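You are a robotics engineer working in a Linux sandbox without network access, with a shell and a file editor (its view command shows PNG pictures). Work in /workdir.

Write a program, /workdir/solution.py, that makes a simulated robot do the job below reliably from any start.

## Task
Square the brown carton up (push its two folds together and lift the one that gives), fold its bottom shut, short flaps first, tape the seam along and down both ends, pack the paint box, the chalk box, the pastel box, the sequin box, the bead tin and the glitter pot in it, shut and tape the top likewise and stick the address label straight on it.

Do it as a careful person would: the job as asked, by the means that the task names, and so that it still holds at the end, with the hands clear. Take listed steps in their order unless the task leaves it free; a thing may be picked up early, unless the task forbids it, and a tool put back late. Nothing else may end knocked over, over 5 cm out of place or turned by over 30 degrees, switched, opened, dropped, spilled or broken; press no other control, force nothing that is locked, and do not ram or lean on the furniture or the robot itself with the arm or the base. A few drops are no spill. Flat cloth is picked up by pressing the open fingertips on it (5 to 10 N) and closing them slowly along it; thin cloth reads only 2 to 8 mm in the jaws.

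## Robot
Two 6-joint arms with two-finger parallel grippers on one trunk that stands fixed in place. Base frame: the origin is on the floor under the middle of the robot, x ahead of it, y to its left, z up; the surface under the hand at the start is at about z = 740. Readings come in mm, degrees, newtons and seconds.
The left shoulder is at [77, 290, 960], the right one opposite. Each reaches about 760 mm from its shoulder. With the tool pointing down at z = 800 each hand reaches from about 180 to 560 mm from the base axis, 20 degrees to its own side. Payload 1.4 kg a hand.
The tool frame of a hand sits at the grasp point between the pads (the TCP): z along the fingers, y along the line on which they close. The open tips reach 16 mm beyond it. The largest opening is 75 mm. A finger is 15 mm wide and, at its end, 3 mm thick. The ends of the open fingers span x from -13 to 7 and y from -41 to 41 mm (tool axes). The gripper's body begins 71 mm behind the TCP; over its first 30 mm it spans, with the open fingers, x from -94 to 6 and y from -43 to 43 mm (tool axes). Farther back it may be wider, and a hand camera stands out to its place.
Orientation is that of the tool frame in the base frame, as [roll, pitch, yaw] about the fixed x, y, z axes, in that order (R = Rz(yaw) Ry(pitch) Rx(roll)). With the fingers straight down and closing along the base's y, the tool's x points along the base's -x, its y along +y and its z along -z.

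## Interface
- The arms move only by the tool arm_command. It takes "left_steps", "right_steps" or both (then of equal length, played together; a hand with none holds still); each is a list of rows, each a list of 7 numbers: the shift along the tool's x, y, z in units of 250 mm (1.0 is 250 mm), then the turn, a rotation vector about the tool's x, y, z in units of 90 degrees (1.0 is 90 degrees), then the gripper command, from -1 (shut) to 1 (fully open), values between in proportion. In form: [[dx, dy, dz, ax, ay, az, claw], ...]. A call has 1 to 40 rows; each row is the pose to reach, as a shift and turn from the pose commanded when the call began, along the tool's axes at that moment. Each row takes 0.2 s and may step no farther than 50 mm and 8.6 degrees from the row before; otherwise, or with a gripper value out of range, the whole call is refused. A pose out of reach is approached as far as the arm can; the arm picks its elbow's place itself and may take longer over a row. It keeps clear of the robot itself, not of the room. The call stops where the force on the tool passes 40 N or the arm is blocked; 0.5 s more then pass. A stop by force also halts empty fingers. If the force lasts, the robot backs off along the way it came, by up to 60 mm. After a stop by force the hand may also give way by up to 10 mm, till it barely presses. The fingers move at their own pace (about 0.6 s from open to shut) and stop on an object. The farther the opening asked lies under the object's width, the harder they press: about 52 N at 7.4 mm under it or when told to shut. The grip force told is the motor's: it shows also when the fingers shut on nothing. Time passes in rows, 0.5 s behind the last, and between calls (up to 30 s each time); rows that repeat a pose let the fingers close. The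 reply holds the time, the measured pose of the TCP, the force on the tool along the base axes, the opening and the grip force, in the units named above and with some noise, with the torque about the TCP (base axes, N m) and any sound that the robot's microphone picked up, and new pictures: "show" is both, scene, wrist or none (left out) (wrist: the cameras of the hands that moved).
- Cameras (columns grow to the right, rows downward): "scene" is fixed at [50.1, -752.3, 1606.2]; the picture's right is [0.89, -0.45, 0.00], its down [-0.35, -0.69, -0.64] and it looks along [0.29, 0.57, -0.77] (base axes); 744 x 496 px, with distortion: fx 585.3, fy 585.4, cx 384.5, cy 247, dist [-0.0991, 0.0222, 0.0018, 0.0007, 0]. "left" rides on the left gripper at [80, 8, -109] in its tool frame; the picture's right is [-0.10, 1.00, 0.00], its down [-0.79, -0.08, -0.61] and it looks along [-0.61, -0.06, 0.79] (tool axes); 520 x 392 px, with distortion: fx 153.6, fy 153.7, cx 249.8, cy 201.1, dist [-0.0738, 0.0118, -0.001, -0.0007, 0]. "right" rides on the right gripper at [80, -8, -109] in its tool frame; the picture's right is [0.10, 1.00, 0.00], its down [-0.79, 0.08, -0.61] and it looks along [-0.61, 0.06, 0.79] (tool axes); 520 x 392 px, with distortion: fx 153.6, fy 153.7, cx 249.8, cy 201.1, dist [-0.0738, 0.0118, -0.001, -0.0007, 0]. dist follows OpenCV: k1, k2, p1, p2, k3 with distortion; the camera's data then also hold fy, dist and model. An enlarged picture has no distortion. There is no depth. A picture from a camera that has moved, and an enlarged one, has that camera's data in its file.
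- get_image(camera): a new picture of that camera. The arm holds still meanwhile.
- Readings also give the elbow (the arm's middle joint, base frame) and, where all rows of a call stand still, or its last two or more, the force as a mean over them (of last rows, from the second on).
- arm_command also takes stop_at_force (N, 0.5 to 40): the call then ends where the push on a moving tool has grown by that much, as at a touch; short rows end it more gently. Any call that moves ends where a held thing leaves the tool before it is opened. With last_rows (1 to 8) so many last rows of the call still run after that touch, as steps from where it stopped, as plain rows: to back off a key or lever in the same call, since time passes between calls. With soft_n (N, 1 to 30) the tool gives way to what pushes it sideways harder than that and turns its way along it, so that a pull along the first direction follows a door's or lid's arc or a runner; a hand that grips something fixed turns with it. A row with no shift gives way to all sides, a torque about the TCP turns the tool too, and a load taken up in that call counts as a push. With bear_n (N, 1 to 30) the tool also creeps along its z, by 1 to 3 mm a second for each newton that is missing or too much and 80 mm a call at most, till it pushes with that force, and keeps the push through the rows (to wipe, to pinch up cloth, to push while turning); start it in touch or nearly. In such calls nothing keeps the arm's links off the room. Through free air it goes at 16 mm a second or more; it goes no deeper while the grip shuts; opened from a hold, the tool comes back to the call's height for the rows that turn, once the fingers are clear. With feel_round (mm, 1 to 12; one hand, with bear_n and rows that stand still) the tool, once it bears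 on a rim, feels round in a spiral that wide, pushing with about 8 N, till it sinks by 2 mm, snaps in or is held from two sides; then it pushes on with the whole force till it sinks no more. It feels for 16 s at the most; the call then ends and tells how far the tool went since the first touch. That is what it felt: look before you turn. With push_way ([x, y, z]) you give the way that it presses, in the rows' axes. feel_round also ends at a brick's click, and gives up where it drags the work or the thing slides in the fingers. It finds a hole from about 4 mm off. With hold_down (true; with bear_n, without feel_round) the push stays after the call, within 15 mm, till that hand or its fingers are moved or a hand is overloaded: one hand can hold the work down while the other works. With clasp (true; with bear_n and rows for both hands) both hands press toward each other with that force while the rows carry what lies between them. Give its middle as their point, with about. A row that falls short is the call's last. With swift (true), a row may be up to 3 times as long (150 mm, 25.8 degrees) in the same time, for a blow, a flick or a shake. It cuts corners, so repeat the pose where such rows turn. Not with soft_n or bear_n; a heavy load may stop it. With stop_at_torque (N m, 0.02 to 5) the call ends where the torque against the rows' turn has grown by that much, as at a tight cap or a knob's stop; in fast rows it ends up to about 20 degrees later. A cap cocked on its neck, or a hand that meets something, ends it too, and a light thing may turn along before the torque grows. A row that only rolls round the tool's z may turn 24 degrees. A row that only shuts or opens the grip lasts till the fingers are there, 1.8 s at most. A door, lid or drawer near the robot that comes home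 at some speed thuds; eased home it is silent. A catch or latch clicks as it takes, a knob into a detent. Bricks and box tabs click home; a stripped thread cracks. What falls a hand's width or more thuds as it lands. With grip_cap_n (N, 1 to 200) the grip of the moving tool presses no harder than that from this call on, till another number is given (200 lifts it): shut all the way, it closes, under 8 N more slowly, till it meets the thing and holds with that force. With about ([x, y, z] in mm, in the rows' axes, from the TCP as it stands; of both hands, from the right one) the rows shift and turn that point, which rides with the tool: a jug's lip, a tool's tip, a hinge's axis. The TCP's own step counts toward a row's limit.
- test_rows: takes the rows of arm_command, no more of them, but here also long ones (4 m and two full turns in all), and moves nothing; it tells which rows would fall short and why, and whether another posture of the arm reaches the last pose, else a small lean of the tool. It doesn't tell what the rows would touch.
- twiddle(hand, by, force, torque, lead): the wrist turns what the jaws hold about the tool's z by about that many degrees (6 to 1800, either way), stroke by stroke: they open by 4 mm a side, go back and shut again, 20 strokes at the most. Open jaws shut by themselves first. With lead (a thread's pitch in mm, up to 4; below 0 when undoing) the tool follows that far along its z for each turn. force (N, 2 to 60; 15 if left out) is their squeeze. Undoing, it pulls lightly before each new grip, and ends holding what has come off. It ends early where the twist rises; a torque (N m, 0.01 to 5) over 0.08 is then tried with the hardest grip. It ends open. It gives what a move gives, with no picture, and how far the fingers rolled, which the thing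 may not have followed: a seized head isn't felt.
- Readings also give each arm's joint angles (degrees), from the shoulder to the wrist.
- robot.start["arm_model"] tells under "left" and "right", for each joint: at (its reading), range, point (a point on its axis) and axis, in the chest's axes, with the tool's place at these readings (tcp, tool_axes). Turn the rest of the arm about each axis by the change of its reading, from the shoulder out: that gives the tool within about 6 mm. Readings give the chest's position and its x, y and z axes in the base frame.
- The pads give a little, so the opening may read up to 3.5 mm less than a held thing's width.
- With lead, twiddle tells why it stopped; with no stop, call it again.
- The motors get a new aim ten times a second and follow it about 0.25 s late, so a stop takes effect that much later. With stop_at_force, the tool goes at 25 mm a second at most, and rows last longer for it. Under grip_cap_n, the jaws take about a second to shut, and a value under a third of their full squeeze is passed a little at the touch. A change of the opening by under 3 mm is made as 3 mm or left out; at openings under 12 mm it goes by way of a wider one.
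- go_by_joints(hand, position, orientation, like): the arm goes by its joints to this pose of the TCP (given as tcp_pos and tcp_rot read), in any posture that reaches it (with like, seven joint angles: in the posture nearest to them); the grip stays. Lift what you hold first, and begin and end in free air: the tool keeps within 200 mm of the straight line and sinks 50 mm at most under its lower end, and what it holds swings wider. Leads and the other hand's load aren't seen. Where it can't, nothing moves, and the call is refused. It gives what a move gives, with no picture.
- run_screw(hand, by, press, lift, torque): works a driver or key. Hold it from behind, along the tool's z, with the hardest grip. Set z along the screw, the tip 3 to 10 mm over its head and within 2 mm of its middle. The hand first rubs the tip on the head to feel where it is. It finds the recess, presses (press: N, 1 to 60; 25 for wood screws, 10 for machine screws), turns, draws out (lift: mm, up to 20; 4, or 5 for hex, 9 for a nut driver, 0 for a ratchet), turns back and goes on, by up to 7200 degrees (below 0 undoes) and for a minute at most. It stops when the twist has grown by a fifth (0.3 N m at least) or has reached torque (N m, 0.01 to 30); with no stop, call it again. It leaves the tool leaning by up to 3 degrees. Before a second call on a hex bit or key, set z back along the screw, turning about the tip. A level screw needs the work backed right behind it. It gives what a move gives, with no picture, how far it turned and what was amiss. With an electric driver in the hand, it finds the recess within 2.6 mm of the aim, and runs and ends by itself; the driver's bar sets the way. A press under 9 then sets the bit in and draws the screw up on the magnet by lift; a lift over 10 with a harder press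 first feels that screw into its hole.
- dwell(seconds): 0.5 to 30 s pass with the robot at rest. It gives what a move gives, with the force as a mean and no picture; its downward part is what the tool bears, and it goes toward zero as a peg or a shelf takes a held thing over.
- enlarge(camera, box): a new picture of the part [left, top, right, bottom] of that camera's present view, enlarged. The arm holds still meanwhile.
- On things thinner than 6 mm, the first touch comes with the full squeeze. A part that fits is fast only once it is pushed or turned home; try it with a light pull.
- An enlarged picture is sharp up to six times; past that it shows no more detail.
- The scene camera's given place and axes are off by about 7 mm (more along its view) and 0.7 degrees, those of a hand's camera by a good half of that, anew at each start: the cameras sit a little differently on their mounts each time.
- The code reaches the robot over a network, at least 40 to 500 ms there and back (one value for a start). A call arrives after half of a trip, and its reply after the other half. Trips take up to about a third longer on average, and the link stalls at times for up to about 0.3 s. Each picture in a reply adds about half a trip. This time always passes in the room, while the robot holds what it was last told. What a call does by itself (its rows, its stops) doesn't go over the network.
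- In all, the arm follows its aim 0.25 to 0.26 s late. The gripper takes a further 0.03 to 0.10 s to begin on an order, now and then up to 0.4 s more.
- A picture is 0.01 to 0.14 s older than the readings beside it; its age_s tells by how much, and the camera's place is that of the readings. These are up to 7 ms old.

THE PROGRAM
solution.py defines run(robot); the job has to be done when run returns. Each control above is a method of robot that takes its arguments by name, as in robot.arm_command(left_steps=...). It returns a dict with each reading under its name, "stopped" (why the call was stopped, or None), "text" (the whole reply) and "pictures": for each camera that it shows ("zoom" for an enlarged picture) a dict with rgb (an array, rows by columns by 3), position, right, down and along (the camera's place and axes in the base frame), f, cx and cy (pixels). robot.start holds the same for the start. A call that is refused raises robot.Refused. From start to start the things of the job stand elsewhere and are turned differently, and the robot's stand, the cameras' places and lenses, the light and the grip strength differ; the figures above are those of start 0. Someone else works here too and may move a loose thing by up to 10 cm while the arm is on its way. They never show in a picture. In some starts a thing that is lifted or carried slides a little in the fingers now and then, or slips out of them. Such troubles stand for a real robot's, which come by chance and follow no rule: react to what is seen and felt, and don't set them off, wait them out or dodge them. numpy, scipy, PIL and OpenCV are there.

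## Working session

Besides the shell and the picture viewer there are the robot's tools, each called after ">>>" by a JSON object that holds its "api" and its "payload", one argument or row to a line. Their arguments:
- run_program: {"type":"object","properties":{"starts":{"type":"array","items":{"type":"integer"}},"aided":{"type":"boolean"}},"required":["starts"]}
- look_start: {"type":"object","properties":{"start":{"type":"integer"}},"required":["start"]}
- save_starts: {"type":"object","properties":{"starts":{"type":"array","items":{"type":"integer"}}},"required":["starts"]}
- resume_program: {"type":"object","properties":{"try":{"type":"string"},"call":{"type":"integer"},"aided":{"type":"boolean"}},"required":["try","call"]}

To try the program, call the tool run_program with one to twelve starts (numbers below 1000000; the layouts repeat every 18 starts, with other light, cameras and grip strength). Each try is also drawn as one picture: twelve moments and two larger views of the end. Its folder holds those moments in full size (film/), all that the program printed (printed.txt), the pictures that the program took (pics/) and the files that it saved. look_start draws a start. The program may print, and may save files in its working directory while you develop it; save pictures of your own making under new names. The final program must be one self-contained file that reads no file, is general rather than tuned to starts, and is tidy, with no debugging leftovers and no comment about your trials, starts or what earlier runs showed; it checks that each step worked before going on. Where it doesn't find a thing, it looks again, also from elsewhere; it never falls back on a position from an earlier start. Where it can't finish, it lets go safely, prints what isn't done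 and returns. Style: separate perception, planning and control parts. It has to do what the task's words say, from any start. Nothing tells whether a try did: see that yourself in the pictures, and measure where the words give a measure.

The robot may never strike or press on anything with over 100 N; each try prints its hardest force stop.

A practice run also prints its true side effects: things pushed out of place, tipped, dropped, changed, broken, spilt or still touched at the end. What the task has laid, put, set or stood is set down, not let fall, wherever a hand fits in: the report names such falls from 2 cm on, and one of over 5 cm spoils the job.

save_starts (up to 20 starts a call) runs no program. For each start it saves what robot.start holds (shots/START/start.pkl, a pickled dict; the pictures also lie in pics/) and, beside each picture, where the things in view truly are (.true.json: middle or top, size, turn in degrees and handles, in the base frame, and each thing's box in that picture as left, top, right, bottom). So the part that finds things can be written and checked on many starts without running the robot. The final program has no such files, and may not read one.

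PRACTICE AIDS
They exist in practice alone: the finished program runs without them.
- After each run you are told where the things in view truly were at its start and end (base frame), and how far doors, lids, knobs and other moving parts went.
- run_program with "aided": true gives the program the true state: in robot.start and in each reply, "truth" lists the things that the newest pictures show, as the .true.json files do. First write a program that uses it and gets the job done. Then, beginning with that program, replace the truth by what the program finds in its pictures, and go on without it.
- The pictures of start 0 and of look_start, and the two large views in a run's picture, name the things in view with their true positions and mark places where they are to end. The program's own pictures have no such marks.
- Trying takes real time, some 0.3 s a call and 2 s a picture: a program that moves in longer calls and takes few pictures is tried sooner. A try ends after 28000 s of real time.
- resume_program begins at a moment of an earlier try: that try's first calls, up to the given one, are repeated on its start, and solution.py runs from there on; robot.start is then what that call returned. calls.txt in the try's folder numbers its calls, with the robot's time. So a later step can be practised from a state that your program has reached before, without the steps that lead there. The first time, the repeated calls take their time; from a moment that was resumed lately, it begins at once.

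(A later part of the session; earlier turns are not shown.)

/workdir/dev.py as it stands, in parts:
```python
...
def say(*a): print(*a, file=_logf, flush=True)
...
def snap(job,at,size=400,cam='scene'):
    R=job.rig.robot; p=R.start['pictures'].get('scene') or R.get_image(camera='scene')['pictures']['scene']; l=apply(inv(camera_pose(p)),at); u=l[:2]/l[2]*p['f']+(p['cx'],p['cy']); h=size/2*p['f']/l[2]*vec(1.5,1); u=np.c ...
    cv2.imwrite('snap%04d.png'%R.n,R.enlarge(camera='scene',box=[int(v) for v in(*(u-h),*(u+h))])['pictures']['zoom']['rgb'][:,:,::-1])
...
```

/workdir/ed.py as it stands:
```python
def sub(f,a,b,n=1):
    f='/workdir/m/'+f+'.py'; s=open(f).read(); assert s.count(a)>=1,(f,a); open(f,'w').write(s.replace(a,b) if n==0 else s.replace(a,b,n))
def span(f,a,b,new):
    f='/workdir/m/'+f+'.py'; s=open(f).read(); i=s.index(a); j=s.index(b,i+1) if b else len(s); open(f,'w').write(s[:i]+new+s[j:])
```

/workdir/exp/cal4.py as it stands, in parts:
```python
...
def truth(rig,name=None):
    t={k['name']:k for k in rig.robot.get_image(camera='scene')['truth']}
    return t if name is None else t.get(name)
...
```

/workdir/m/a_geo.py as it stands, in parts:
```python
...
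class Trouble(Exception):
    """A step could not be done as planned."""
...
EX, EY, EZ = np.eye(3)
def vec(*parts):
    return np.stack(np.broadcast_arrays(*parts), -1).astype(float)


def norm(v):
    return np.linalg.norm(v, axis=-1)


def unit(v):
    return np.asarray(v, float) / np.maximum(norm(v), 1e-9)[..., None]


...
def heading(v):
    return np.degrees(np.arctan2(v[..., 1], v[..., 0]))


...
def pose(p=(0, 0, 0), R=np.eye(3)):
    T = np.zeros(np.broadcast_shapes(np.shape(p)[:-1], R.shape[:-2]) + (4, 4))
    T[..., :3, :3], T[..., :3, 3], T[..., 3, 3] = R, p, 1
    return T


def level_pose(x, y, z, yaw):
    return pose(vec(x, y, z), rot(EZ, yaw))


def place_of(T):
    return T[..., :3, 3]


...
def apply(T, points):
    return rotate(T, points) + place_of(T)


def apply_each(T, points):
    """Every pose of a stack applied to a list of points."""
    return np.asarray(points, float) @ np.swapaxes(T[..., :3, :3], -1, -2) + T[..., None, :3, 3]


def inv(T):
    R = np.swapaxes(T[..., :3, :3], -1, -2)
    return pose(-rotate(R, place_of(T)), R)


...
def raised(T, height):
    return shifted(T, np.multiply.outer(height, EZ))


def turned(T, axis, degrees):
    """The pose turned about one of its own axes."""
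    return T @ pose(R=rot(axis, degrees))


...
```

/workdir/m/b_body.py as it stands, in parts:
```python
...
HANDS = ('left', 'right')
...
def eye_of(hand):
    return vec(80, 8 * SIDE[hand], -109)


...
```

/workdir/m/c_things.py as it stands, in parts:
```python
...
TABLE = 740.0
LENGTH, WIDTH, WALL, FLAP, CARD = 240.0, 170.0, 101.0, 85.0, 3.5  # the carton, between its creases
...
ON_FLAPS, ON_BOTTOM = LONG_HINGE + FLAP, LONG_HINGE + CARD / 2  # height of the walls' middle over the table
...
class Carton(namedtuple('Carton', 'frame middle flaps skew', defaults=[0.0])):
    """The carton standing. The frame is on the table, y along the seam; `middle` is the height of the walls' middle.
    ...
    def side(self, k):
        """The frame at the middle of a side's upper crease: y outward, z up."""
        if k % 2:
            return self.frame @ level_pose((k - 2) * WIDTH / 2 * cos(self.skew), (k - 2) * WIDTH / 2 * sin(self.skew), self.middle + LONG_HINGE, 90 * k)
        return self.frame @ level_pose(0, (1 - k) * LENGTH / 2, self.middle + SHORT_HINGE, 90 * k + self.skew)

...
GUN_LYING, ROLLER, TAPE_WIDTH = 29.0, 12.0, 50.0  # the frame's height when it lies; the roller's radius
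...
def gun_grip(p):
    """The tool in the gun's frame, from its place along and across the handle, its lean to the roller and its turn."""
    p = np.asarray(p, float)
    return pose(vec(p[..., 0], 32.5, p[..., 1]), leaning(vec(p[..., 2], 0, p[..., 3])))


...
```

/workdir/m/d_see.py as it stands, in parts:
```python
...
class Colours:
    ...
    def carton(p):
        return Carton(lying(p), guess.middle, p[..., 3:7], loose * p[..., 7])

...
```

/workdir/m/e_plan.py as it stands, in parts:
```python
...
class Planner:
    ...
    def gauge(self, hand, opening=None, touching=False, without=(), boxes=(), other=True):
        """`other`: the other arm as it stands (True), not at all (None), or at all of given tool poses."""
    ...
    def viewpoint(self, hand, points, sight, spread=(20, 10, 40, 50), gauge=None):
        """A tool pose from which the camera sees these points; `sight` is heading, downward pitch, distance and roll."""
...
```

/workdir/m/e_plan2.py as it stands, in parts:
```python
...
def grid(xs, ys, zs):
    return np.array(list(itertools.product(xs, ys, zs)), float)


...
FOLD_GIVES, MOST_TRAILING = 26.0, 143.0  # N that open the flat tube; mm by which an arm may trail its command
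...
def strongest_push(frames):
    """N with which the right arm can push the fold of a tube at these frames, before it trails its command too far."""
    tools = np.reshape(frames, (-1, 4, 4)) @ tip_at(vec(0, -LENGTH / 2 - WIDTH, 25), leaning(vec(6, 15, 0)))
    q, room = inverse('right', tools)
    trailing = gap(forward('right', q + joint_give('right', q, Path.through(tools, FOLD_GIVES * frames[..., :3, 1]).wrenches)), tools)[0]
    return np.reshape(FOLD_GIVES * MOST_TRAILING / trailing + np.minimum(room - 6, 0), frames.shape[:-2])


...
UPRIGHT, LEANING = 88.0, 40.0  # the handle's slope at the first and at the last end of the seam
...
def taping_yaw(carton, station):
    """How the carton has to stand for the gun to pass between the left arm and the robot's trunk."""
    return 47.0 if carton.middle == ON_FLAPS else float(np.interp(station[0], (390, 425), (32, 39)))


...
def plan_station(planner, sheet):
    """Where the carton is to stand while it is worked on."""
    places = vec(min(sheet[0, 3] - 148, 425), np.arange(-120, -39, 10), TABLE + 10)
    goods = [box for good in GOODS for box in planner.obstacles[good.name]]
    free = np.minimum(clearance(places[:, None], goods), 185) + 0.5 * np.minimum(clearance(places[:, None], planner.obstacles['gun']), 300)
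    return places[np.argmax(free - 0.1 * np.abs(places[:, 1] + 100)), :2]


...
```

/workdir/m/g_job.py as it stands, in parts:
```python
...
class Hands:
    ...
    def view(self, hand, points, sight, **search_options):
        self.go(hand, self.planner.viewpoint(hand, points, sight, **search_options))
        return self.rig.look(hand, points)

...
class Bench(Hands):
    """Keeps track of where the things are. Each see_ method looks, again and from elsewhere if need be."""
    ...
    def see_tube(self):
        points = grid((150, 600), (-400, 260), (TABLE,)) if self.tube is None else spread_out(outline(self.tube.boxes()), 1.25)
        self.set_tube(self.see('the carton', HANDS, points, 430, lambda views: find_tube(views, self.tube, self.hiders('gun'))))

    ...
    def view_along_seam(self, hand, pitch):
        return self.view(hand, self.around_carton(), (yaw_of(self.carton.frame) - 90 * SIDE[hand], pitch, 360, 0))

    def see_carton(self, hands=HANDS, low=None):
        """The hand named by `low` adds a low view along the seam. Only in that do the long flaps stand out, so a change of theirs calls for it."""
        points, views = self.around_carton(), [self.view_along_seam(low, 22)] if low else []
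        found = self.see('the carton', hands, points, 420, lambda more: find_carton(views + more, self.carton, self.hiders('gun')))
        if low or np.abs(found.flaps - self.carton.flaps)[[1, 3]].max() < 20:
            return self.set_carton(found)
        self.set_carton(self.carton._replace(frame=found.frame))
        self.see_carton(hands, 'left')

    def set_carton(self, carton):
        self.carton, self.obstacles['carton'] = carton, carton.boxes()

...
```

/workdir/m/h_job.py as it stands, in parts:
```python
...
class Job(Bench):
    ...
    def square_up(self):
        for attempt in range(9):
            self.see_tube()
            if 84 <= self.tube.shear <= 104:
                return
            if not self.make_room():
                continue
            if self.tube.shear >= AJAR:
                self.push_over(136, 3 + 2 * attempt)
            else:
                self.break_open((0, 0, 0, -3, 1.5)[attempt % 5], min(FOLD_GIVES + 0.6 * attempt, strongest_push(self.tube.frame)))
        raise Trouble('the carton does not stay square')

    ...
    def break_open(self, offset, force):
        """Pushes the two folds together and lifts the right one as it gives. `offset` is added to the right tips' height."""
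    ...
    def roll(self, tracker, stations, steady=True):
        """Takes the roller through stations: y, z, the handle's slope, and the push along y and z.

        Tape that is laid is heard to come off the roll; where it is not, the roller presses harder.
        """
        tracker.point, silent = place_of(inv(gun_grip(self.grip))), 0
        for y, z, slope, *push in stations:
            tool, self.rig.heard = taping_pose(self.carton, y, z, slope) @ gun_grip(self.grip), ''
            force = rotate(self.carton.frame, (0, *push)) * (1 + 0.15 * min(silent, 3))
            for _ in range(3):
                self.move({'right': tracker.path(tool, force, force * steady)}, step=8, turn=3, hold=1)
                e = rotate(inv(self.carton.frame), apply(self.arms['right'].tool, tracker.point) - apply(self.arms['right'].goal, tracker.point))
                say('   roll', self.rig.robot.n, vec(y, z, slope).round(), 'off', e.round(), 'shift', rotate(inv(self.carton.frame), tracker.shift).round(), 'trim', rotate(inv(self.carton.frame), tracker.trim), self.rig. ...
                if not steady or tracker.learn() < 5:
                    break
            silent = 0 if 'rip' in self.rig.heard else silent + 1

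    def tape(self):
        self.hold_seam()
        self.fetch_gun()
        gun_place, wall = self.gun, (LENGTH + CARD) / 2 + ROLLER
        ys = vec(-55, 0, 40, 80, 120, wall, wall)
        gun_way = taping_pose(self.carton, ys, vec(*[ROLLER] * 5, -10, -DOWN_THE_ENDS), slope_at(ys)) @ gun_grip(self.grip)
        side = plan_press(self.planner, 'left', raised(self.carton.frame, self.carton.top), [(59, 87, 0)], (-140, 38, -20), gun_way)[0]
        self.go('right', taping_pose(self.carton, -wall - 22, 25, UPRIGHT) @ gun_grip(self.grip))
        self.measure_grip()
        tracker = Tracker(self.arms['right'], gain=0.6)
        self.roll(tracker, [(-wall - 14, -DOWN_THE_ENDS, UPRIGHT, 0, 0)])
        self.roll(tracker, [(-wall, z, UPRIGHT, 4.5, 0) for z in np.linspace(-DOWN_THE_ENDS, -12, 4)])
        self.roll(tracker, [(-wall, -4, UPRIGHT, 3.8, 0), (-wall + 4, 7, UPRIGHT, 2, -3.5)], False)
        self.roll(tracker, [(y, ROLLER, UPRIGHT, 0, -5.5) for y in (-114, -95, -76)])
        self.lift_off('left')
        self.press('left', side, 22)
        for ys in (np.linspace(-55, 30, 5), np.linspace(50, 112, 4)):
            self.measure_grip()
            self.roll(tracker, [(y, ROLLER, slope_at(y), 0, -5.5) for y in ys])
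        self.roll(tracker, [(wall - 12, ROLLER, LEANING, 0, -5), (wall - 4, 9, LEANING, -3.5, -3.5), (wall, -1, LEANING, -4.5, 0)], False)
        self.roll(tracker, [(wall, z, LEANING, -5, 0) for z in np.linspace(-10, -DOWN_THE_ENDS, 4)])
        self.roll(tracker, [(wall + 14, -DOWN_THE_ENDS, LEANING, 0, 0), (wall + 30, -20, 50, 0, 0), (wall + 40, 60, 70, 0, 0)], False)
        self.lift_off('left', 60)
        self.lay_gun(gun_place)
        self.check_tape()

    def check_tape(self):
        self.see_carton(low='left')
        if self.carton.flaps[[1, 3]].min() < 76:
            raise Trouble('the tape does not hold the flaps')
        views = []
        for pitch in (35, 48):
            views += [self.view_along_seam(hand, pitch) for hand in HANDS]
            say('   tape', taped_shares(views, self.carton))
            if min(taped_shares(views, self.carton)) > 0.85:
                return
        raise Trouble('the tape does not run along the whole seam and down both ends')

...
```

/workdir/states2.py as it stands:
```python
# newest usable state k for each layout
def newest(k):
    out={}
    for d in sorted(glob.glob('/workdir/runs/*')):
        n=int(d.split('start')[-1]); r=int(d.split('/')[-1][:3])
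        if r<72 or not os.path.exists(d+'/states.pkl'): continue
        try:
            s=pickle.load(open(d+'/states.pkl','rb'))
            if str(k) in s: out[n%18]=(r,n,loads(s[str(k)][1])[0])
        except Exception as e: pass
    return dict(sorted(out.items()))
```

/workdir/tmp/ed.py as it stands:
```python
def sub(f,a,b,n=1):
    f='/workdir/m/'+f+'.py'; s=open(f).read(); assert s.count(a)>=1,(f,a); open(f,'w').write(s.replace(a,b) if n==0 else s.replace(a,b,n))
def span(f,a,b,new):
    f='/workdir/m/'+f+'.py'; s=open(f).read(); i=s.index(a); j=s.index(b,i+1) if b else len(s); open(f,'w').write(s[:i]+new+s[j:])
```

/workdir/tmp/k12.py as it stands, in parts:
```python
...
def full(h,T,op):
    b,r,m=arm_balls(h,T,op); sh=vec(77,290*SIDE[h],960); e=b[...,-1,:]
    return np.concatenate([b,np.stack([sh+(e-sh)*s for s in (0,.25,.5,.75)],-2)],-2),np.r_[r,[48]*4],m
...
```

```bash
cd /workdir && ./py - <<'E'
from ed import *
sub('h_job',"""        for attempt in range(9):
            self.see_tube()""","""        lifts = itertools.cycle(((0, 0), (-2, 1), (0, 3), (1.5, 4)))
        for attempt in range(9):
            self.see_tube()""")
sub('h_job',"""                self.break_open((0, 0, 0, -3, 1.5)[attempt % 5], min(FOLD_GIVES + 0.6 * attempt, strongest_push(self.tube.frame)))""",
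"""                offset, more = next(lifts)
                self.break_open(offset, min(FOLD_GIVES + more, strongest_push(self.tube.frame)))""")
E
for s in 35 18 19 23; do echo $s; grep "   roll" runs/086_start$s/dev.txt | sed -n 1,40p | awk '{print}' | grep -A7 -m1 "\-12\.  *88" | sed 's/heard: //; s/ \+/ /g' | cut -c1-120; done
```

```text
35
 roll 298 [-134. -12. 88.] off [ 0. 0. -3.] shift [0. 2. 0.] trim [-0.6 -0. 1.4] rip
 roll 299 [-134. -4. 88.] off [2. 3. 4.] shift [0. 2. 0.] trim [-0.9 0. 1.7] 
 roll 300 [-130. 7. 88.] off [-2. -0. -9.] shift [0. 2. 0.] trim [-0.9 1.5 1.7] rip
 roll 301 [-114. 12. 88.] off [ -8. -14. -14.] shift [0. 2. 0.] trim [-0.9 2.3 0. ] 
 roll 302 [-114. 12. 88.] off [ -2. -15. -4.] shift [ 0. 2. -11.] trim [0.6 2.9 0. ] 
 roll 303 [-114. 12. 88.] off [ -0. -15. -1.] shift [ 0. 2. -14.] trim [1.1 3.6 0. ] 
 roll 304 [-95. 12. 88.] off [ 3. -30. 1.] shift [ 0. 2. -15.] trim [1.2 4.2 0. ] 
 roll 305 [-95. 12. 88.] off [ 4. -29. -0.] shift [ 0. 2. -14.] trim [0.4 5.6 0. ] 
18
 roll 320 [-134. -12. 88.] off [ 1. 1. -3.] shift [-0. 1. 0.] trim [-0.1 -0. 1.6] rip
 roll 321 [-134. -4. 88.] off [ 2. 28. 10.] shift [-0. 1. 0.] trim [-0.5 0. 2.1] 
 roll 322 [-130. 7. 88.] off [-7. 50. -2.] shift [-0. 1. 0.] trim [-0.5 1.8 2.1] rip
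 roll 323 [-114. 12. 88.] off [-10. 40. -7.] shift [-0. 1. 0.] trim [-0.5 2.8 0. ] rip
 roll 324 [-114. 12. 88.] off [-7. 35. -2.] shift [-0. 1. -6.] trim [0. 1.4 0. ] rip
 roll 325 [-114. 12. 88.] off [-3. 18. -0.] shift [-0. 1. -7.] trim [0.4 0.1 0. ] ripheard: rip
 roll 326 [-95. 12. 88.] off [ 0. -0. 0.] shift [-0. 1. -7.] trim [ 0.6 -0.6 0. ] 
 roll 327 [-76. 12. 88.] off [ 2. -10. -0.] shift [-0. 1. -7.] trim [ 0.6 -0.6 0. ] 
19
 roll 258 [-134. -12. 88.] off [ 1. -0. -1.] shift [-0. 3. 0.] trim [-0. -0. 1.1] 
 roll 259 [-134. -4. 88.] off [4. 8. 7.] shift [-0. 3. 0.] trim [-0.4 0. 1.4] 
 roll 260 [-130. 7. 88.] off [ 2. 8. -2.] shift [-0. 3. 0.] trim [-0.4 1.2 1.4] rip
 roll 261 [-114. 12. 88.] off [-6. 23. -7.] shift [-0. 3. 0.] trim [-0.4 1.9 0. ] rip
 roll 262 [-114. 12. 88.] off [-2. 18. -2.] shift [-0. 3. -6.] trim [0.4 1.1 0. ] rip
 roll 263 [-114. 12. 88.] off [-0. 16. -0.] shift [-0. 3. -7.] trim [0.4 0.3 0. ] rip
 roll 264 [-95. 12. 88.] off [-1. -1. 0.] shift [-0. 3. -7.] trim [ 0.4 -0.3 0. ] 
 roll 265 [-76. 12. 88.] off [ 2. -9. -0.] shift [-0. 3. -7.] trim [ 0.5 -0.3 0. ] 
23
 roll 262 [-134. -12. 88.] off [2. 0. 2.] shift [-0. 2. 0.] trim [ 0. -0. 1.8] rip
 roll 263 [-134. -4. 88.] off [ 2. 34. 10.] shift [-0. 2. 0.] trim [-0.1 -0. 1.8] rip
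 roll 264 [-130. 7. 88.] off [-4. 43. -2.] shift [-0. 2. 0.] trim [-0.1 1.5 1.8] rip
 roll 265 [-114. 12. 88.] off [-8. 31. -8.] shift [-0. 2. 0.] trim [-0.1 2.4 0. ] 
 roll 266 [-114. 12. 88.] off [-4. 26. -2.] shift [-0. 2. -6.] trim [0.3 1.2 0. ] 
 roll 267 [-114. 12. 88.] off [-1. 14. -0.] shift [-0. 2. -8.] trim [0.2 0.1 0. ] 
 roll 268 [-95. 12. 88.] off [-0. -3. -0.] shift [-0. 2. -8.] trim [ 0.1 -0.5 0. ] 
 roll 269 [-76. 12. 88.] off [ 2. -13. -0.] shift [-0. 2. -8.] trim [ 0.1 -0.3 0. ] 
```

```bash
cd /workdir && for s in 18 19 20 22 23 25 32 33 35; do echo -n "$s: "; grep "   tape" runs/086_start$s/dev.txt | sed 's/   tape //' | python3 -c "
import sys
print(' '.join(str([round(x,2) for x in eval(l)]).replace(' ','') for l in sys.stdin))"; ./S 86 $s | sed -n 2p | cut -c1-150; done
```

```text
18: [1.0,1.0,0.0] [1.0,1.0,0.0] [1.0,1.0,0.0] [1.0,1.0,0.0] [1.0,1.0,0.0] [1.0,1.0,0.0] [1.0,1.0,0.0] [1.0,1.0,0.0]
==0 0; ==1 40; ==2 56; 
19: [1.0,1.0,0.0] [1.0,1.0,0.0] [1.0,1.0,0.0] [1.0,1.0,0.0] [1.0,1.0,0.0] [1.0,1.0,0.0] [1.0,1.0,0.0] [1.0,1.0,0.0]
==0 0; ==1 38; ==2 54; ==3 121; ==4 136; ==5 169; ==6 222; 
20: [1.0,1.0,0.0] [1.0,1.0,0.0] [1.0,1.0,0.17] [1.0,1.0,0.17] [1.0,1.0,0.67] [1.0,1.0,0.67] [1.0,1.0,0.17] [1.0,1.0,0.17]
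==0 0; ==1 38; 
22: [1.0,1.0,0.0] [1.0,1.0,0.0] [1.0,1.0,0.33] [1.0,1.0,0.33] [1.0,1.0,0.33] [1.0,1.0,0.33] [1.0,1.0,0.33] [1.0,1.0,0.33]
==0 0; ==1 38; ==2 54; ==3 102; ==4 117; ==5 149; ==6 198; 
23: [1.0,1.0,0.0] [1.0,1.0,0.17] [1.0,1.0,0.17] [1.0,1.0,0.17] [1.0,1.0,0.0] [1.0,1.0,0.5] [1.0,1.0,0.33] [1.0,1.0,0.33]
==0 0; ==1 40; ==2 58; ==3 125; ==4 141; ==5 174; ==6 224; 
25: [1.0,1.0,0.5] [1.0,1.0,0.5] [1.0,1.0,0.0] [1.0,1.0,0.0] [1.0,1.0,0.33] [1.0,1.0,0.33] [1.0,1.0,0.0] [1.0,1.0,0.0]
==0 0; ==1 40; ==2 56; ==3 123; ==4 138; ==5 188; ==6 238; 
32: [1.0,1.0,0.17] [1.0,1.0,0.17] [1.0,1.0,1.0]
==0 0; ==1 38; ==2 54; ==3 102; ==4 117; ==5 167; ==6 217; 
33: [1.0,1.0,0.33] [1.0,1.0,0.33] [0.67,0.0,1.0] [0.67,0.0,1.0]
==0 0; ==1 38; ==2 54; ==3 121; ==4 136; ==5 168; ==6 218; 
35: [0.6,0.0,1.0] [0.6,0.0,1.0]
==0 0; ==1 38; ==2 54; ==3 147; ==4 163; ==5 213; ==6 262; 
```

```bash
cd /workdir && ./py - <<'E'
from t import *
exec(open('states2.py').read())
for l,(r,n,j) in newest(3).items():
    if j.station is None: j.station=plan_station(j.planner,j.sheet)
    o='%d '%l
    for mid in (ON_FLAPS,ON_BOTTOM):
        c=Carton(pose(),mid,np.full(4,90.)); c=c._replace(frame=level_pose(*j.station,TABLE,taping_yaw(c,j.station))); j.set_carton(c)
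        for h,k in (('left',0),('right',2)):
            wall=turned(c.side(k),EX,-90); pts=apply_each(wall,grid((-85,85),(-30,50),(0,)))
            for turn in ((0,) if h=='left' else (35,50)):
              try:
                T=j.planner.viewpoint(h,pts,(heading(-wall[:3,2])-turn,25,250,0),spread=(12,10,40,50),gauge=j.planner.gauge(h,other=None)); e=apply(inv(wall),apply(T,eye_of(h)))
                o+=' %s %.2f/%.0f'%(h[0],unit(e)[2],norm(e))
              except Trouble as t: o+=' %s none'%h[0]
        o+=' |'
    print(o)
E
```

```text
0  l 0.92/246 r 0.54/211 r 0.48/227 | l 0.92/244 r 0.66/233 r 0.58/244 |
1  l 0.92/246 r 0.56/214 r 0.45/230 | l 0.92/246 r 0.62/225 r 0.55/239 |
2  l 0.92/246 r 0.60/222 r 0.54/235 | l 0.91/245 r 0.67/239 r 0.59/246 |
3  l 0.92/246 r 0.61/226 r 0.53/235 | l 0.91/245 r 0.68/238 r 0.59/246 |
4  l 0.92/246 r 0.58/212 r 0.49/238 | l 0.92/245 r 0.67/224 r 0.58/244 |
5  l 0.92/246 r 0.59/227 r 0.54/235 | l 0.91/245 r 0.70/234 r 0.59/246 |
6  l 0.92/246 r 0.61/226 r 0.53/235 | l 0.91/245 r 0.68/238 r 0.59/246 |
7  l 0.92/246 r 0.57/220 r 0.48/232 | l 0.92/245 r 0.66/225 r 0.58/241 |
9  l 0.92/246 r 0.58/221 r 0.51/239 | l 0.91/245 r 0.67/231 r 0.58/245 |
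10  l 0.92/246 r 0.61/226 r 0.53/235 | l 0.91/245 r 0.68/238 r 0.59/246 |
11  l 0.92/246 r 0.63/219 r 0.53/239 | l 0.91/245 r 0.72/243 r 0.59/246 |
12  l 0.92/246 r 0.61/226 r 0.53/235 | l 0.91/245 r 0.68/238 r 0.59/246 |
13  l 0.92/246 r 0.57/222 r 0.50/232 | l 0.91/245 r 0.69/236 r 0.59/246 |
14  l 0.92/246 r 0.56/216 r 0.47/229 | l 0.92/245 r 0.67/234 r 0.59/242 |
15  l 0.92/246 r 0.61/226 r 0.53/235 | l 0.91/245 r 0.68/238 r 0.59/246 |
17  l 0.92/246 r 0.61/222 r 0.53/235 | l 0.91/245 r 0.68/238 r 0.59/246 |
```

```bash
cd /workdir && ./py - <<'E'
from ed import *
sub('g_job','''    def see_carton(self, hands=HANDS, low=None):''','''    def view_of_far_end(self, pitch, turn):
        """The wall at the seam's right end faces away from the robot, so it is seen from the side."""
        wall = turned(self.carton.side(2), EX, -90)
        return self.view('right', apply_each(wall, grid((-85, 85), (-30, 50), (0,))), (heading(-wall[:3, 2]) - turn, pitch, 250, 0), spread=(12, 10, 40, 50))

    def see_carton(self, hands=HANDS, low=None):''')
sub('h_job','''        for pitch in (35, 48):
            views += [self.view_along_seam(hand, pitch) for hand in HANDS]
''','''        for pitch, turn in ((35, 32), (48, 15), (28, 48)):
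            views += [self.view_along_seam('left', pitch), self.view_of_far_end(pitch - 10, turn)]
''')
sub('h_job','''        self.roll(tracker, [(-wall, -4, UPRIGHT, 3.8, 0), (-wall + 4, 7, UPRIGHT, 2, -3.5)], False)
        self.roll(tracker, [(y, ROLLER, UPRIGHT, 0, -5.5) for y in (-114, -95, -76)])
''','''        self.roll(tracker, [(-wall, -4, UPRIGHT, 3.8, 0)], False)
        self.mount_edge(tracker, wall)
        self.roll(tracker, [(y, ROLLER, UPRIGHT, 0, -5.5) for y in (-112, -95, -76)])
''')
sub('h_job','''            silent = 0 if 'rip' in self.rig.heard else silent + 1
''','''            silent = 0 if 'rip' in self.rig.heard else silent + 1
            if steady and y - self.roller_place()[1] > 28:
                raise Trouble('the roller is caught')

    def roller_place(self):
        return place_of(inv(self.carton.frame) @ self.arms['right'].tool @ inv(gun_grip(self.grip)))

    def mount_edge(self, tracker, wall):
        """Raises the roller till it has got from the wall onto the top; pressed down any sooner, it would shove the carton."""
        for z in (9, 14, 20, 26):
            self.roll(tracker, [(-wall + 8, z, UPRIGHT, 1.8, -1.5)], False)
            if self.roller_place()[1] > -wall + 17:
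                return
        raise Trouble('the roller does not get onto the top')
''')
E
cat > exp/soft.py <<'E'
_shares=taped_shares; _ct=Job.check_tape; _iic=Bench.is_in_carton
def ct(self):
    try: _ct(self)
    except Trouble as t:
        if 'along the whole' not in str(t): raise
        say('  SOFT TROUBLE', t)
    snap(self, place_of(raised(self.carton.frame, self.carton.top)), 330)
Job.check_tape=ct
def iic(self, good):
    r=_iic(self, good); t=self.rig.robot.fresh.get(good.name) or self.rig.robot.truth.get(good.name)
    true=bool(np.all(np.abs(apply(inv(self.carton.frame), vec(*t['centre']))[:2])<(WIDTH/2,LENGTH/2)))
    if r!=true: say('  SOFT TROUBLE packed', good.name, r, true)
    return true
Bench.is_in_carton=iic
def experiment(job): job.attempt('take the hands clear', job.stand_back)
E
cat S; LIM=-6 ./id 1,3 12,8 7
```

```text
#!/bin/bash
# ./S run [start] : steps and troubles
cd /workdir; for d in runs/$(printf %03d $1)_start${2:-*}; do echo "#### $d"; grep "^==\|TROUBLE\|REFUSED\|  ! .*\(stopped\|reach\|thud\|left the\)" $d/dev.txt | sed "s/ real [0-9]*//; s/'attempt:[0-9]*', //; s/the readings are from.*//; s/== \([0-9]*\) .* call/==\1/; s/ t [0-9]*//; s/'//g" | cut -c1-${W:-150} | awk '/^==/{printf "%s; ", $0; n=1; next}{if(n)print ""; n=0; print}END{print ""}'; done
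layout 1
  FAIL 6 tape the bottom Trouble('the roller does not get onto the top') [('tape', 412), ('mount_edge', 397)]
  station [ 425. -120.] calls 172 rows 1842 pics 47 67s
layout 3
  FAIL 6 tape the bottom Trouble('the roller does not get onto the top') [('tape', 412), ('mount_edge', 397)]
  station [425. -40.] calls 171 rows 1784 pics 45 58s
Traceback (most recent call last):
  File "/workdir/ideal.py", line 74, in <module>
    job,R=world(n); t0=time.time(); print('layout',n)
          ~~~~~^^^
  File "/workdir/ideal.py", line 35, in world
    tube=Tube(P('brown carton',TABLE,90),2); gun=P('red tape gun',TABLE+GUN_LYING)@pose((141.5,-50.5,0))
              ~^^^^^^^^^^^^^^^^^^^^^^^^^
  File "/workdir/ideal.py", line 34, in <lambda>
    t=L[n]; t.setdefault('red tape gun',dict(centre=[L[n]['address label']['centre'][0]-240,-400,0],yaw=30)); R=Fake(n); job=R.job=Job(R); F=lambda v:Found(v,1,1); P=lambda k,z,d=0:level_pose(*t[k]['centre'][:2],z,t[k]['
                                                                                                                                                                                                 ~^^^
KeyError: 'brown carton'
```

```bash
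cd /workdir && ./py - <<'E'
from ed import *
sub('h_job',"y - self.roller_place()[1] > 28","y - self.along_seam(tracker) > 28")
sub('h_job','''    def roller_place(self):
        return place_of(inv(self.carton.frame) @ self.arms['right'].tool @ inv(gun_grip(self.grip)))
''','''    def along_seam(self, tracker):
        """Where the roller is along the seam."""
        return apply(inv(self.carton.frame), apply(self.arms['right'].tool, tracker.point) - tracker.shift)[1]
''')
sub('h_job',"[(-wall + 8, z, UPRIGHT, 1.8, -1.5)]","[(-wall + 16, z, UPRIGHT, 1.2, -1.2)]")
sub('h_job',"for z in (9, 14, 20, 26):","for z in (10, 15, 21, 27):")
sub('h_job',"self.roller_place()[1] > -wall + 17","self.along_seam(tracker) > -wall + 15")
E
LIM=-6 ./id 1 8 9; ./mk exp/soft.py
```

```text
layout 1
  station [ 425. -120.] calls 244 rows 2731 pics 66 97s
layout 8
  station [425. -40.] calls 245 rows 2731 pics 66 90s
05:25:57
```

>>> {"api": "run_program", "payload": {
  "starts": [36,37,39,40,41,44,46,48,50,51,52,53],
  "aided": true
}}

```text
start 36: the program ran to its end; ended at 972 s after 429 calls; force stops 0; side effects: none; picture: runs/087_start36/film.png
truly, at the start (base frame, mm): brown carton middle [262.0, -102.0, 742.0], turned -89.0 degrees; paint box middle [388.0, 121.0, 754.0], turned -3.0 degrees; brown carton inside top [218.0, -103.0, 828.0], turned -89.0 degrees; chalk box middle [224.0, 132.0, 751.0], turned 129.0 degrees; pastel box middle [233.0, 252.0, 750.0], turned 140.0 degrees; sequin box middle [472.0, 220.0, 752.0], turned -160.0 degrees; bead tin middle [609.0, 115.0, 752.0], turned 107.0 degrees; glitter pot middle [499.0, 135.0, 756.0], turned 63.0 degrees; address label middle [602.0, -460.0, 815.0], turned -83.0 degrees; brown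 carton left wall middle [261.0, -67.0, 749.0], turned to 2.0 degrees (shut 90.0, open 0.0); brown carton left bottom flap middle [171.0, -69.0, 749.0], turned to 0.0 degrees (shut 90.0, open 0.0); brown carton left top flap middle [351.0, -65.0, 749.0], turned to 0.0 degrees (shut 90.0, open 0.0); brown carton front bottom flap middle [168.0, -105.0, 742.0], turned to 0.0 degrees (shut 90.0, open 0.0); brown carton front top flap middle [356.0, -100.0, 742.0], turned to 0.0 degrees (shut 90.0, open 0.0); brown carton back wall middle [266.0, -272.0, 752.0], turned to 178.0 degrees (shut 90.0, open 0.0); brown carton back bottom flap middle [172.0, -274.0, 752.0], turned to 0.0 degrees (shut 90.0, open 0.0)
truly, at the end (base frame, mm): brown carton middle [416.0, -136.0, 792.0], turned -119.0 degrees; paint box middle [368.0, -113.0, 761.0], turned -119.0 degrees; brown carton inside top [340.0, -94.0, 748.0], turned -119.0 degrees; chalk box middle [224.0, 132.0, 751.0], turned 129.0 degrees; pastel box middle [233.0, 252.0, 750.0], turned 140.0 degrees; sequin box middle [472.0, 220.0, 752.0], turned -160.0 degrees; bead tin middle [609.0, 115.0, 752.0], turned 107.0 degrees; glitter pot middle [499.0, 135.0, 756.0], turned 63.0 degrees; address label middle [602.0, -460.0, 815.0], turned -83.0 degrees; brown carton right top flap middle [280.0, -203.0, 882.0], turned to 0.2 degrees (shut 90.0, open 0.0); brown carton back wall middle [261.0, -57.0, 792.0], turned to 92.0 degrees (shut 90.0, open 0.0); brown carton back top flap middle [262.0, -57.0, 886.0], turned to 0.5 degrees (shut 90.0, open 0.0); brown carton left wall middle [398.0, 10.0, 792.0], turned to 88.0 degrees (shut 90.0, open 0.0); brown carton left top flap middle [397.0, 9.0, 882.0], turned to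 0.8 degrees (shut 90.0, open 0.0); brown carton left bottom flap middle [378.0, -29.0, 746.0], turned to 89.8 degrees (shut 90.0, open 0.0); brown carton back bottom flap middle [299.0, -78.0, 742.0], turned to 90.1 degrees (shut 90.0, open 0.0)
truly, parts that move: brown carton left wall turns from 90 (shut) to 0 (open) degrees: 2 at the start, 2 to 103.1 on the way, 88 at the end; brown carton left bottom flap turns from 90 (shut) to 0 (open) degrees: 0 at the start, 0 to 144.9 on the way, 89.8 at the end; brown carton left top flap turns from 90 (shut) to 0 (open) degrees: 0 at the start, 0 to 4.8 on the way, 0.8 at the end; brown carton front bottom flap turns from 90 (shut) to 0 (open) degrees: 0 at the start, -4.4 to 90.3 on the way, 90.1 at the end; brown carton front top flap turns from 90 (shut) to 0 (open) degrees: 0 at the start, -0.4 to 4.9 on the way, 0.6 at the end; brown carton back wall turns from 90 (shut) to 0 (open) degrees: 178 at the start, 45 to 178 on the way, 92 at the end; brown carton back bottom flap turns from 90 (shut) to 0 (open) degrees: 0 at the start, -5.2 to 90.3 on the way, 90.1 at the end; brown carton back top flap turns from 90 (shut) to 0 (open) degrees: 0 at the start, -0.6 to 1.1 on the way, 0.5 at the end
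Trying to pack the chalk box: the left hand does not hold what it should
Trying to pack the chalk box: a move was stopped: out of reach
Trying to pack the chalk box: a move was stopped: out of reach
Trying to pack the chalk box: a move was stopped: out of reach

start 37: the program ran to its end; ended at 1837 s after 789 calls; force stops 0; side effects: none; picture: runs/087_start37/film.png
truly, at the start (base frame, mm): paint box middle [375.0, 103.0, 754.0], turned 100.0 degrees; brown carton inside top [352.0, -80.0, 829.0], turned -95.0 degrees; chalk box middle [485.0, 208.0, 751.0], turned 10.0 degrees; pastel box middle [291.0, 223.0, 750.0], turned 163.0 degrees; sequin box middle [646.0, 139.0, 752.0], turned 13.0 degrees; bead tin middle [484.0, 107.0, 752.0], turned -22.0 degrees; glitter pot middle [263.0, 132.0, 756.0], turned 42.0 degrees; address label middle [642.0, -438.0, 815.0], turned -98.0 degrees; brown carton back wall middle [383.0, -253.0, 752.0], turned to 178.0 degrees (shut 90.0, open 0.0); brown carton back bottom flap middle [289.0, -246.0, 752.0], turned to 0.0 degrees (shut 90.0, open 0.0); brown carton right wall middle [380.0, -289.0, 745.0], turned to 2.0 degrees (shut 90.0, open 0.0); brown carton right bottom flap middle [290.0, -281.0, 745.0], turned to -0.0 degrees (shut 90.0, open 0.0); brown carton front bottom flap middle [303.0, -76.0, 742.0], turned to 0.0 degrees (shut 90.0, open 0.0); brown carton back top flap middle [476.0, -261.0, 752.0], turned to 0.0 degrees (shut 90.0, open 0.0); brown carton left wall middle [400.0, -49.0, 749.0], turned to 2.0 degrees (shut 90.0, open 0.0); brown carton left bottom flap middle [310.0, -42.0, 749.0], turned to 0.0 degrees (shut 90.0, open 0.0)
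truly, at the end (base frame, mm): brown carton middle [497.0, -96.0, 792.0], turned -118.0 degrees; paint box middle [449.0, -76.0, 761.0], turned 58.0 degrees; brown carton inside top [421.0, -55.0, 748.0], turned -118.0 degrees; chalk box middle [386.0, -41.0, 758.0], turned 58.0 degrees; pastel box middle [386.0, -40.0, 779.0], turned -120.0 degrees; bead tin middle [447.0, -79.0, 811.0], turned -5.0 degrees; glitter pot middle [389.0, -41.0, 805.0], turned 111.0 degrees; address label middle [451.0, -77.0, 845.0], turned -26.0 degrees; wooden gift tray middle [300.0, 480.0, 755.0], turned -90.0 degrees; red tape gun middle [400.0, -454.0, 769.0], turned 21.0 degrees; brown carton right top flap middle [381.0, -127.0, 839.0], turned to 90.0 degrees (shut 90.0, open 0.0); brown carton right wall middle [362.0, -166.0, 792.0], turned to 87.9 degrees (shut 90.0, open 0.0); brown carton front top flap middle [459.0, -76.0, 843.0], turned to 90.3 degrees (shut 90.0, open 0.0); brown carton back top flap middle [379.0, -40.0, 843.0], turned to 89.9 degrees (shut 90.0, open 0.0); round tape measure middle [344.0, 658.0, 752.0], turned 90.0 degrees; needle case middle [401.0, 658.0, 763.0], turned 90.0 degrees
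truly, parts that move: brown carton back wall turns from 90 (shut) to 0 (open) degrees: 178 at the start, 45 to 178 on the way, 92.1 at the end; brown carton back bottom flap turns from 90 (shut) to 0 (open) degrees: 0 at the start, 0 to 90.3 on the way, 90 at the end; brown carton right wall turns from 90 (shut) to 0 (open) degrees: 2 at the start, 2 to 135 on the way, 87.9 at the end; brown carton right bottom flap turns from 90 (shut) to 0 (open) degrees: -0 at the start, -0 to 144.6 on the way, 89.7 at the end; brown carton front bottom flap turns from 90 (shut) to 0 (open) degrees: 0 at the start, -0.3 to 90.3 on the way, 90 at the end; brown carton back top flap turns from 90 (shut) to 0 (open) degrees: 0 at the start, 0 to 90.3 on the way, 89.9 at the end; brown carton left wall turns from 90 (shut) to 0 (open) degrees: 2 at the start, 2 to 105 on the way, 87.9 at the end; brown carton left bottom flap turns from 90 (shut) to 0 (open) degrees: 0 at the start, 0 to 143.8 on the way, 89.7 at the end

start 39: the program ran to its end; ended at 1775 s after 772 calls; force stops 0; side effects: none; picture: runs/087_start39/film.png
truly, at the start (base frame, mm): paint box middle [536.0, 273.0, 754.0], turned 88.0 degrees; brown carton inside top [348.0, 63.0, 828.0], turned -82.0 degrees; chalk box middle [374.0, 247.0, 751.0], turned -2.0 degrees; pastel box middle [426.0, 363.0, 750.0], turned -40.0 degrees; sequin box middle [384.0, 454.0, 752.0], turned -22.0 degrees; bead tin middle [543.0, 376.0, 752.0], turned -118.0 degrees; glitter pot middle [692.0, 393.0, 756.0], turned -40.0 degrees; address label middle [711.0, -349.0, 815.0], turned -59.0 degrees; brown carton front bottom flap middle [299.0, 56.0, 742.0], turned to 0.0 degrees (shut 90.0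, open 0.0); brown carton back bottom flap middle [323.0, -112.0, 752.0], turned to 0.0 degrees (shut 90.0, open 0.0); brown carton left bottom flap middle [298.0, 91.0, 749.0], turned to 0.0 degrees (shut 90.0, open 0.0); brown carton right bottom flap middle [332.0, -147.0, 745.0], turned to -0.0 degrees (shut 90.0, open 0.0); brown carton back wall middle [416.0, -99.0, 752.0], turned to 178.0 degrees (shut 90.0, open 0.0); brown carton left wall middle [387.0, 104.0, 749.0], turned to 2.0 degrees (shut 90.0, open 0.0); brown carton right wall middle [421.0, -134.0, 745.0], turned to 2.0 degrees (shut 90.0, open 0.0); brown carton front top flap middle [485.0, 82.0, 742.0], turned to 0.0 degrees (shut 90.0, open 0.0)
truly, at the end (base frame, mm): brown carton middle [503.0, -75.0, 792.0], turned -115.0 degrees; paint box middle [452.0, -56.0, 761.0], turned -117.0 degrees; brown carton inside top [424.0, -38.0, 748.0], turned -115.0 degrees; chalk box middle [389.0, -27.0, 758.0], turned 64.0 degrees; pastel box middle [389.0, -27.0, 779.0], turned 63.0 degrees; sequin box middle [453.0, -56.0, 787.0], turned -115.0 degrees; bead tin middle [452.0, -57.0, 811.0], turned 6.0 degrees; glitter pot middle [390.0, -30.0, 805.0], turned 44.0 degrees; address label middle [457.0, -60.0, 845.0], turned -25.0 degrees; red tape gun middle [433.0, -377.0, 769.0], turned 9.0 degrees; brown carton right top flap middle [388.0, -112.0, 839.0], turned to 90.5 degrees (shut 90.0, open 0.0); brown carton right wall middle [372.0, -152.0, 792.0], turned to 87.7 degrees (shut 90.0, open 0.0); wooden gift tray middle [349.0, 630.0, 755.0], turned -90.0 degrees; brown carton back top flap middle [382.0, -26.0, 843.0], turned to 89.9 degrees (shut 90.0, open 0.0); brown carton front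 top flap middle [464.0, -57.0, 843.0], turned to 90.3 degrees (shut 90.0, open 0.0)
truly, parts that move: brown carton front bottom flap turns from 90 (shut) to 0 (open) degrees: 0 at the start, 0 to 90.3 on the way, 90 at the end; brown carton back bottom flap turns from 90 (shut) to 0 (open) degrees: 0 at the start, 0 to 90.3 on the way, 90 at the end; brown carton left bottom flap turns from 90 (shut) to 0 (open) degrees: 0 at the start, 0 to 146.8 on the way, 89.7 at the end; brown carton right bottom flap turns from 90 (shut) to 0 (open) degrees: -0 at the start, -0 to 147.1 on the way, 89.7 at the end; brown carton back wall turns from 90 (shut) to 0 (open) degrees: 178 at the start, 45 to 178 on the way, 92.3 at the end; brown carton left wall turns from 90 (shut) to 0 (open) degrees: 2 at the start, 2 to 103.7 on the way, 87.7 at the end; brown carton right wall turns from 90 (shut) to 0 (open) degrees: 2 at the start, 2 to 135 on the way, 87.7 at the end; brown carton front top flap turns from 90 (shut) to 0 (open) degrees: 0 at the start, -0.9 to 90.3 on the way, 90.3 at the end

start 40: the program ran to its end; ended at 1848 s after 804 calls; force stops 3, the hardest at 40 N; side effects: order carton back top is still touched; order carton front top is still touched; order gun is still touched; picture: runs/087_start40/film.png
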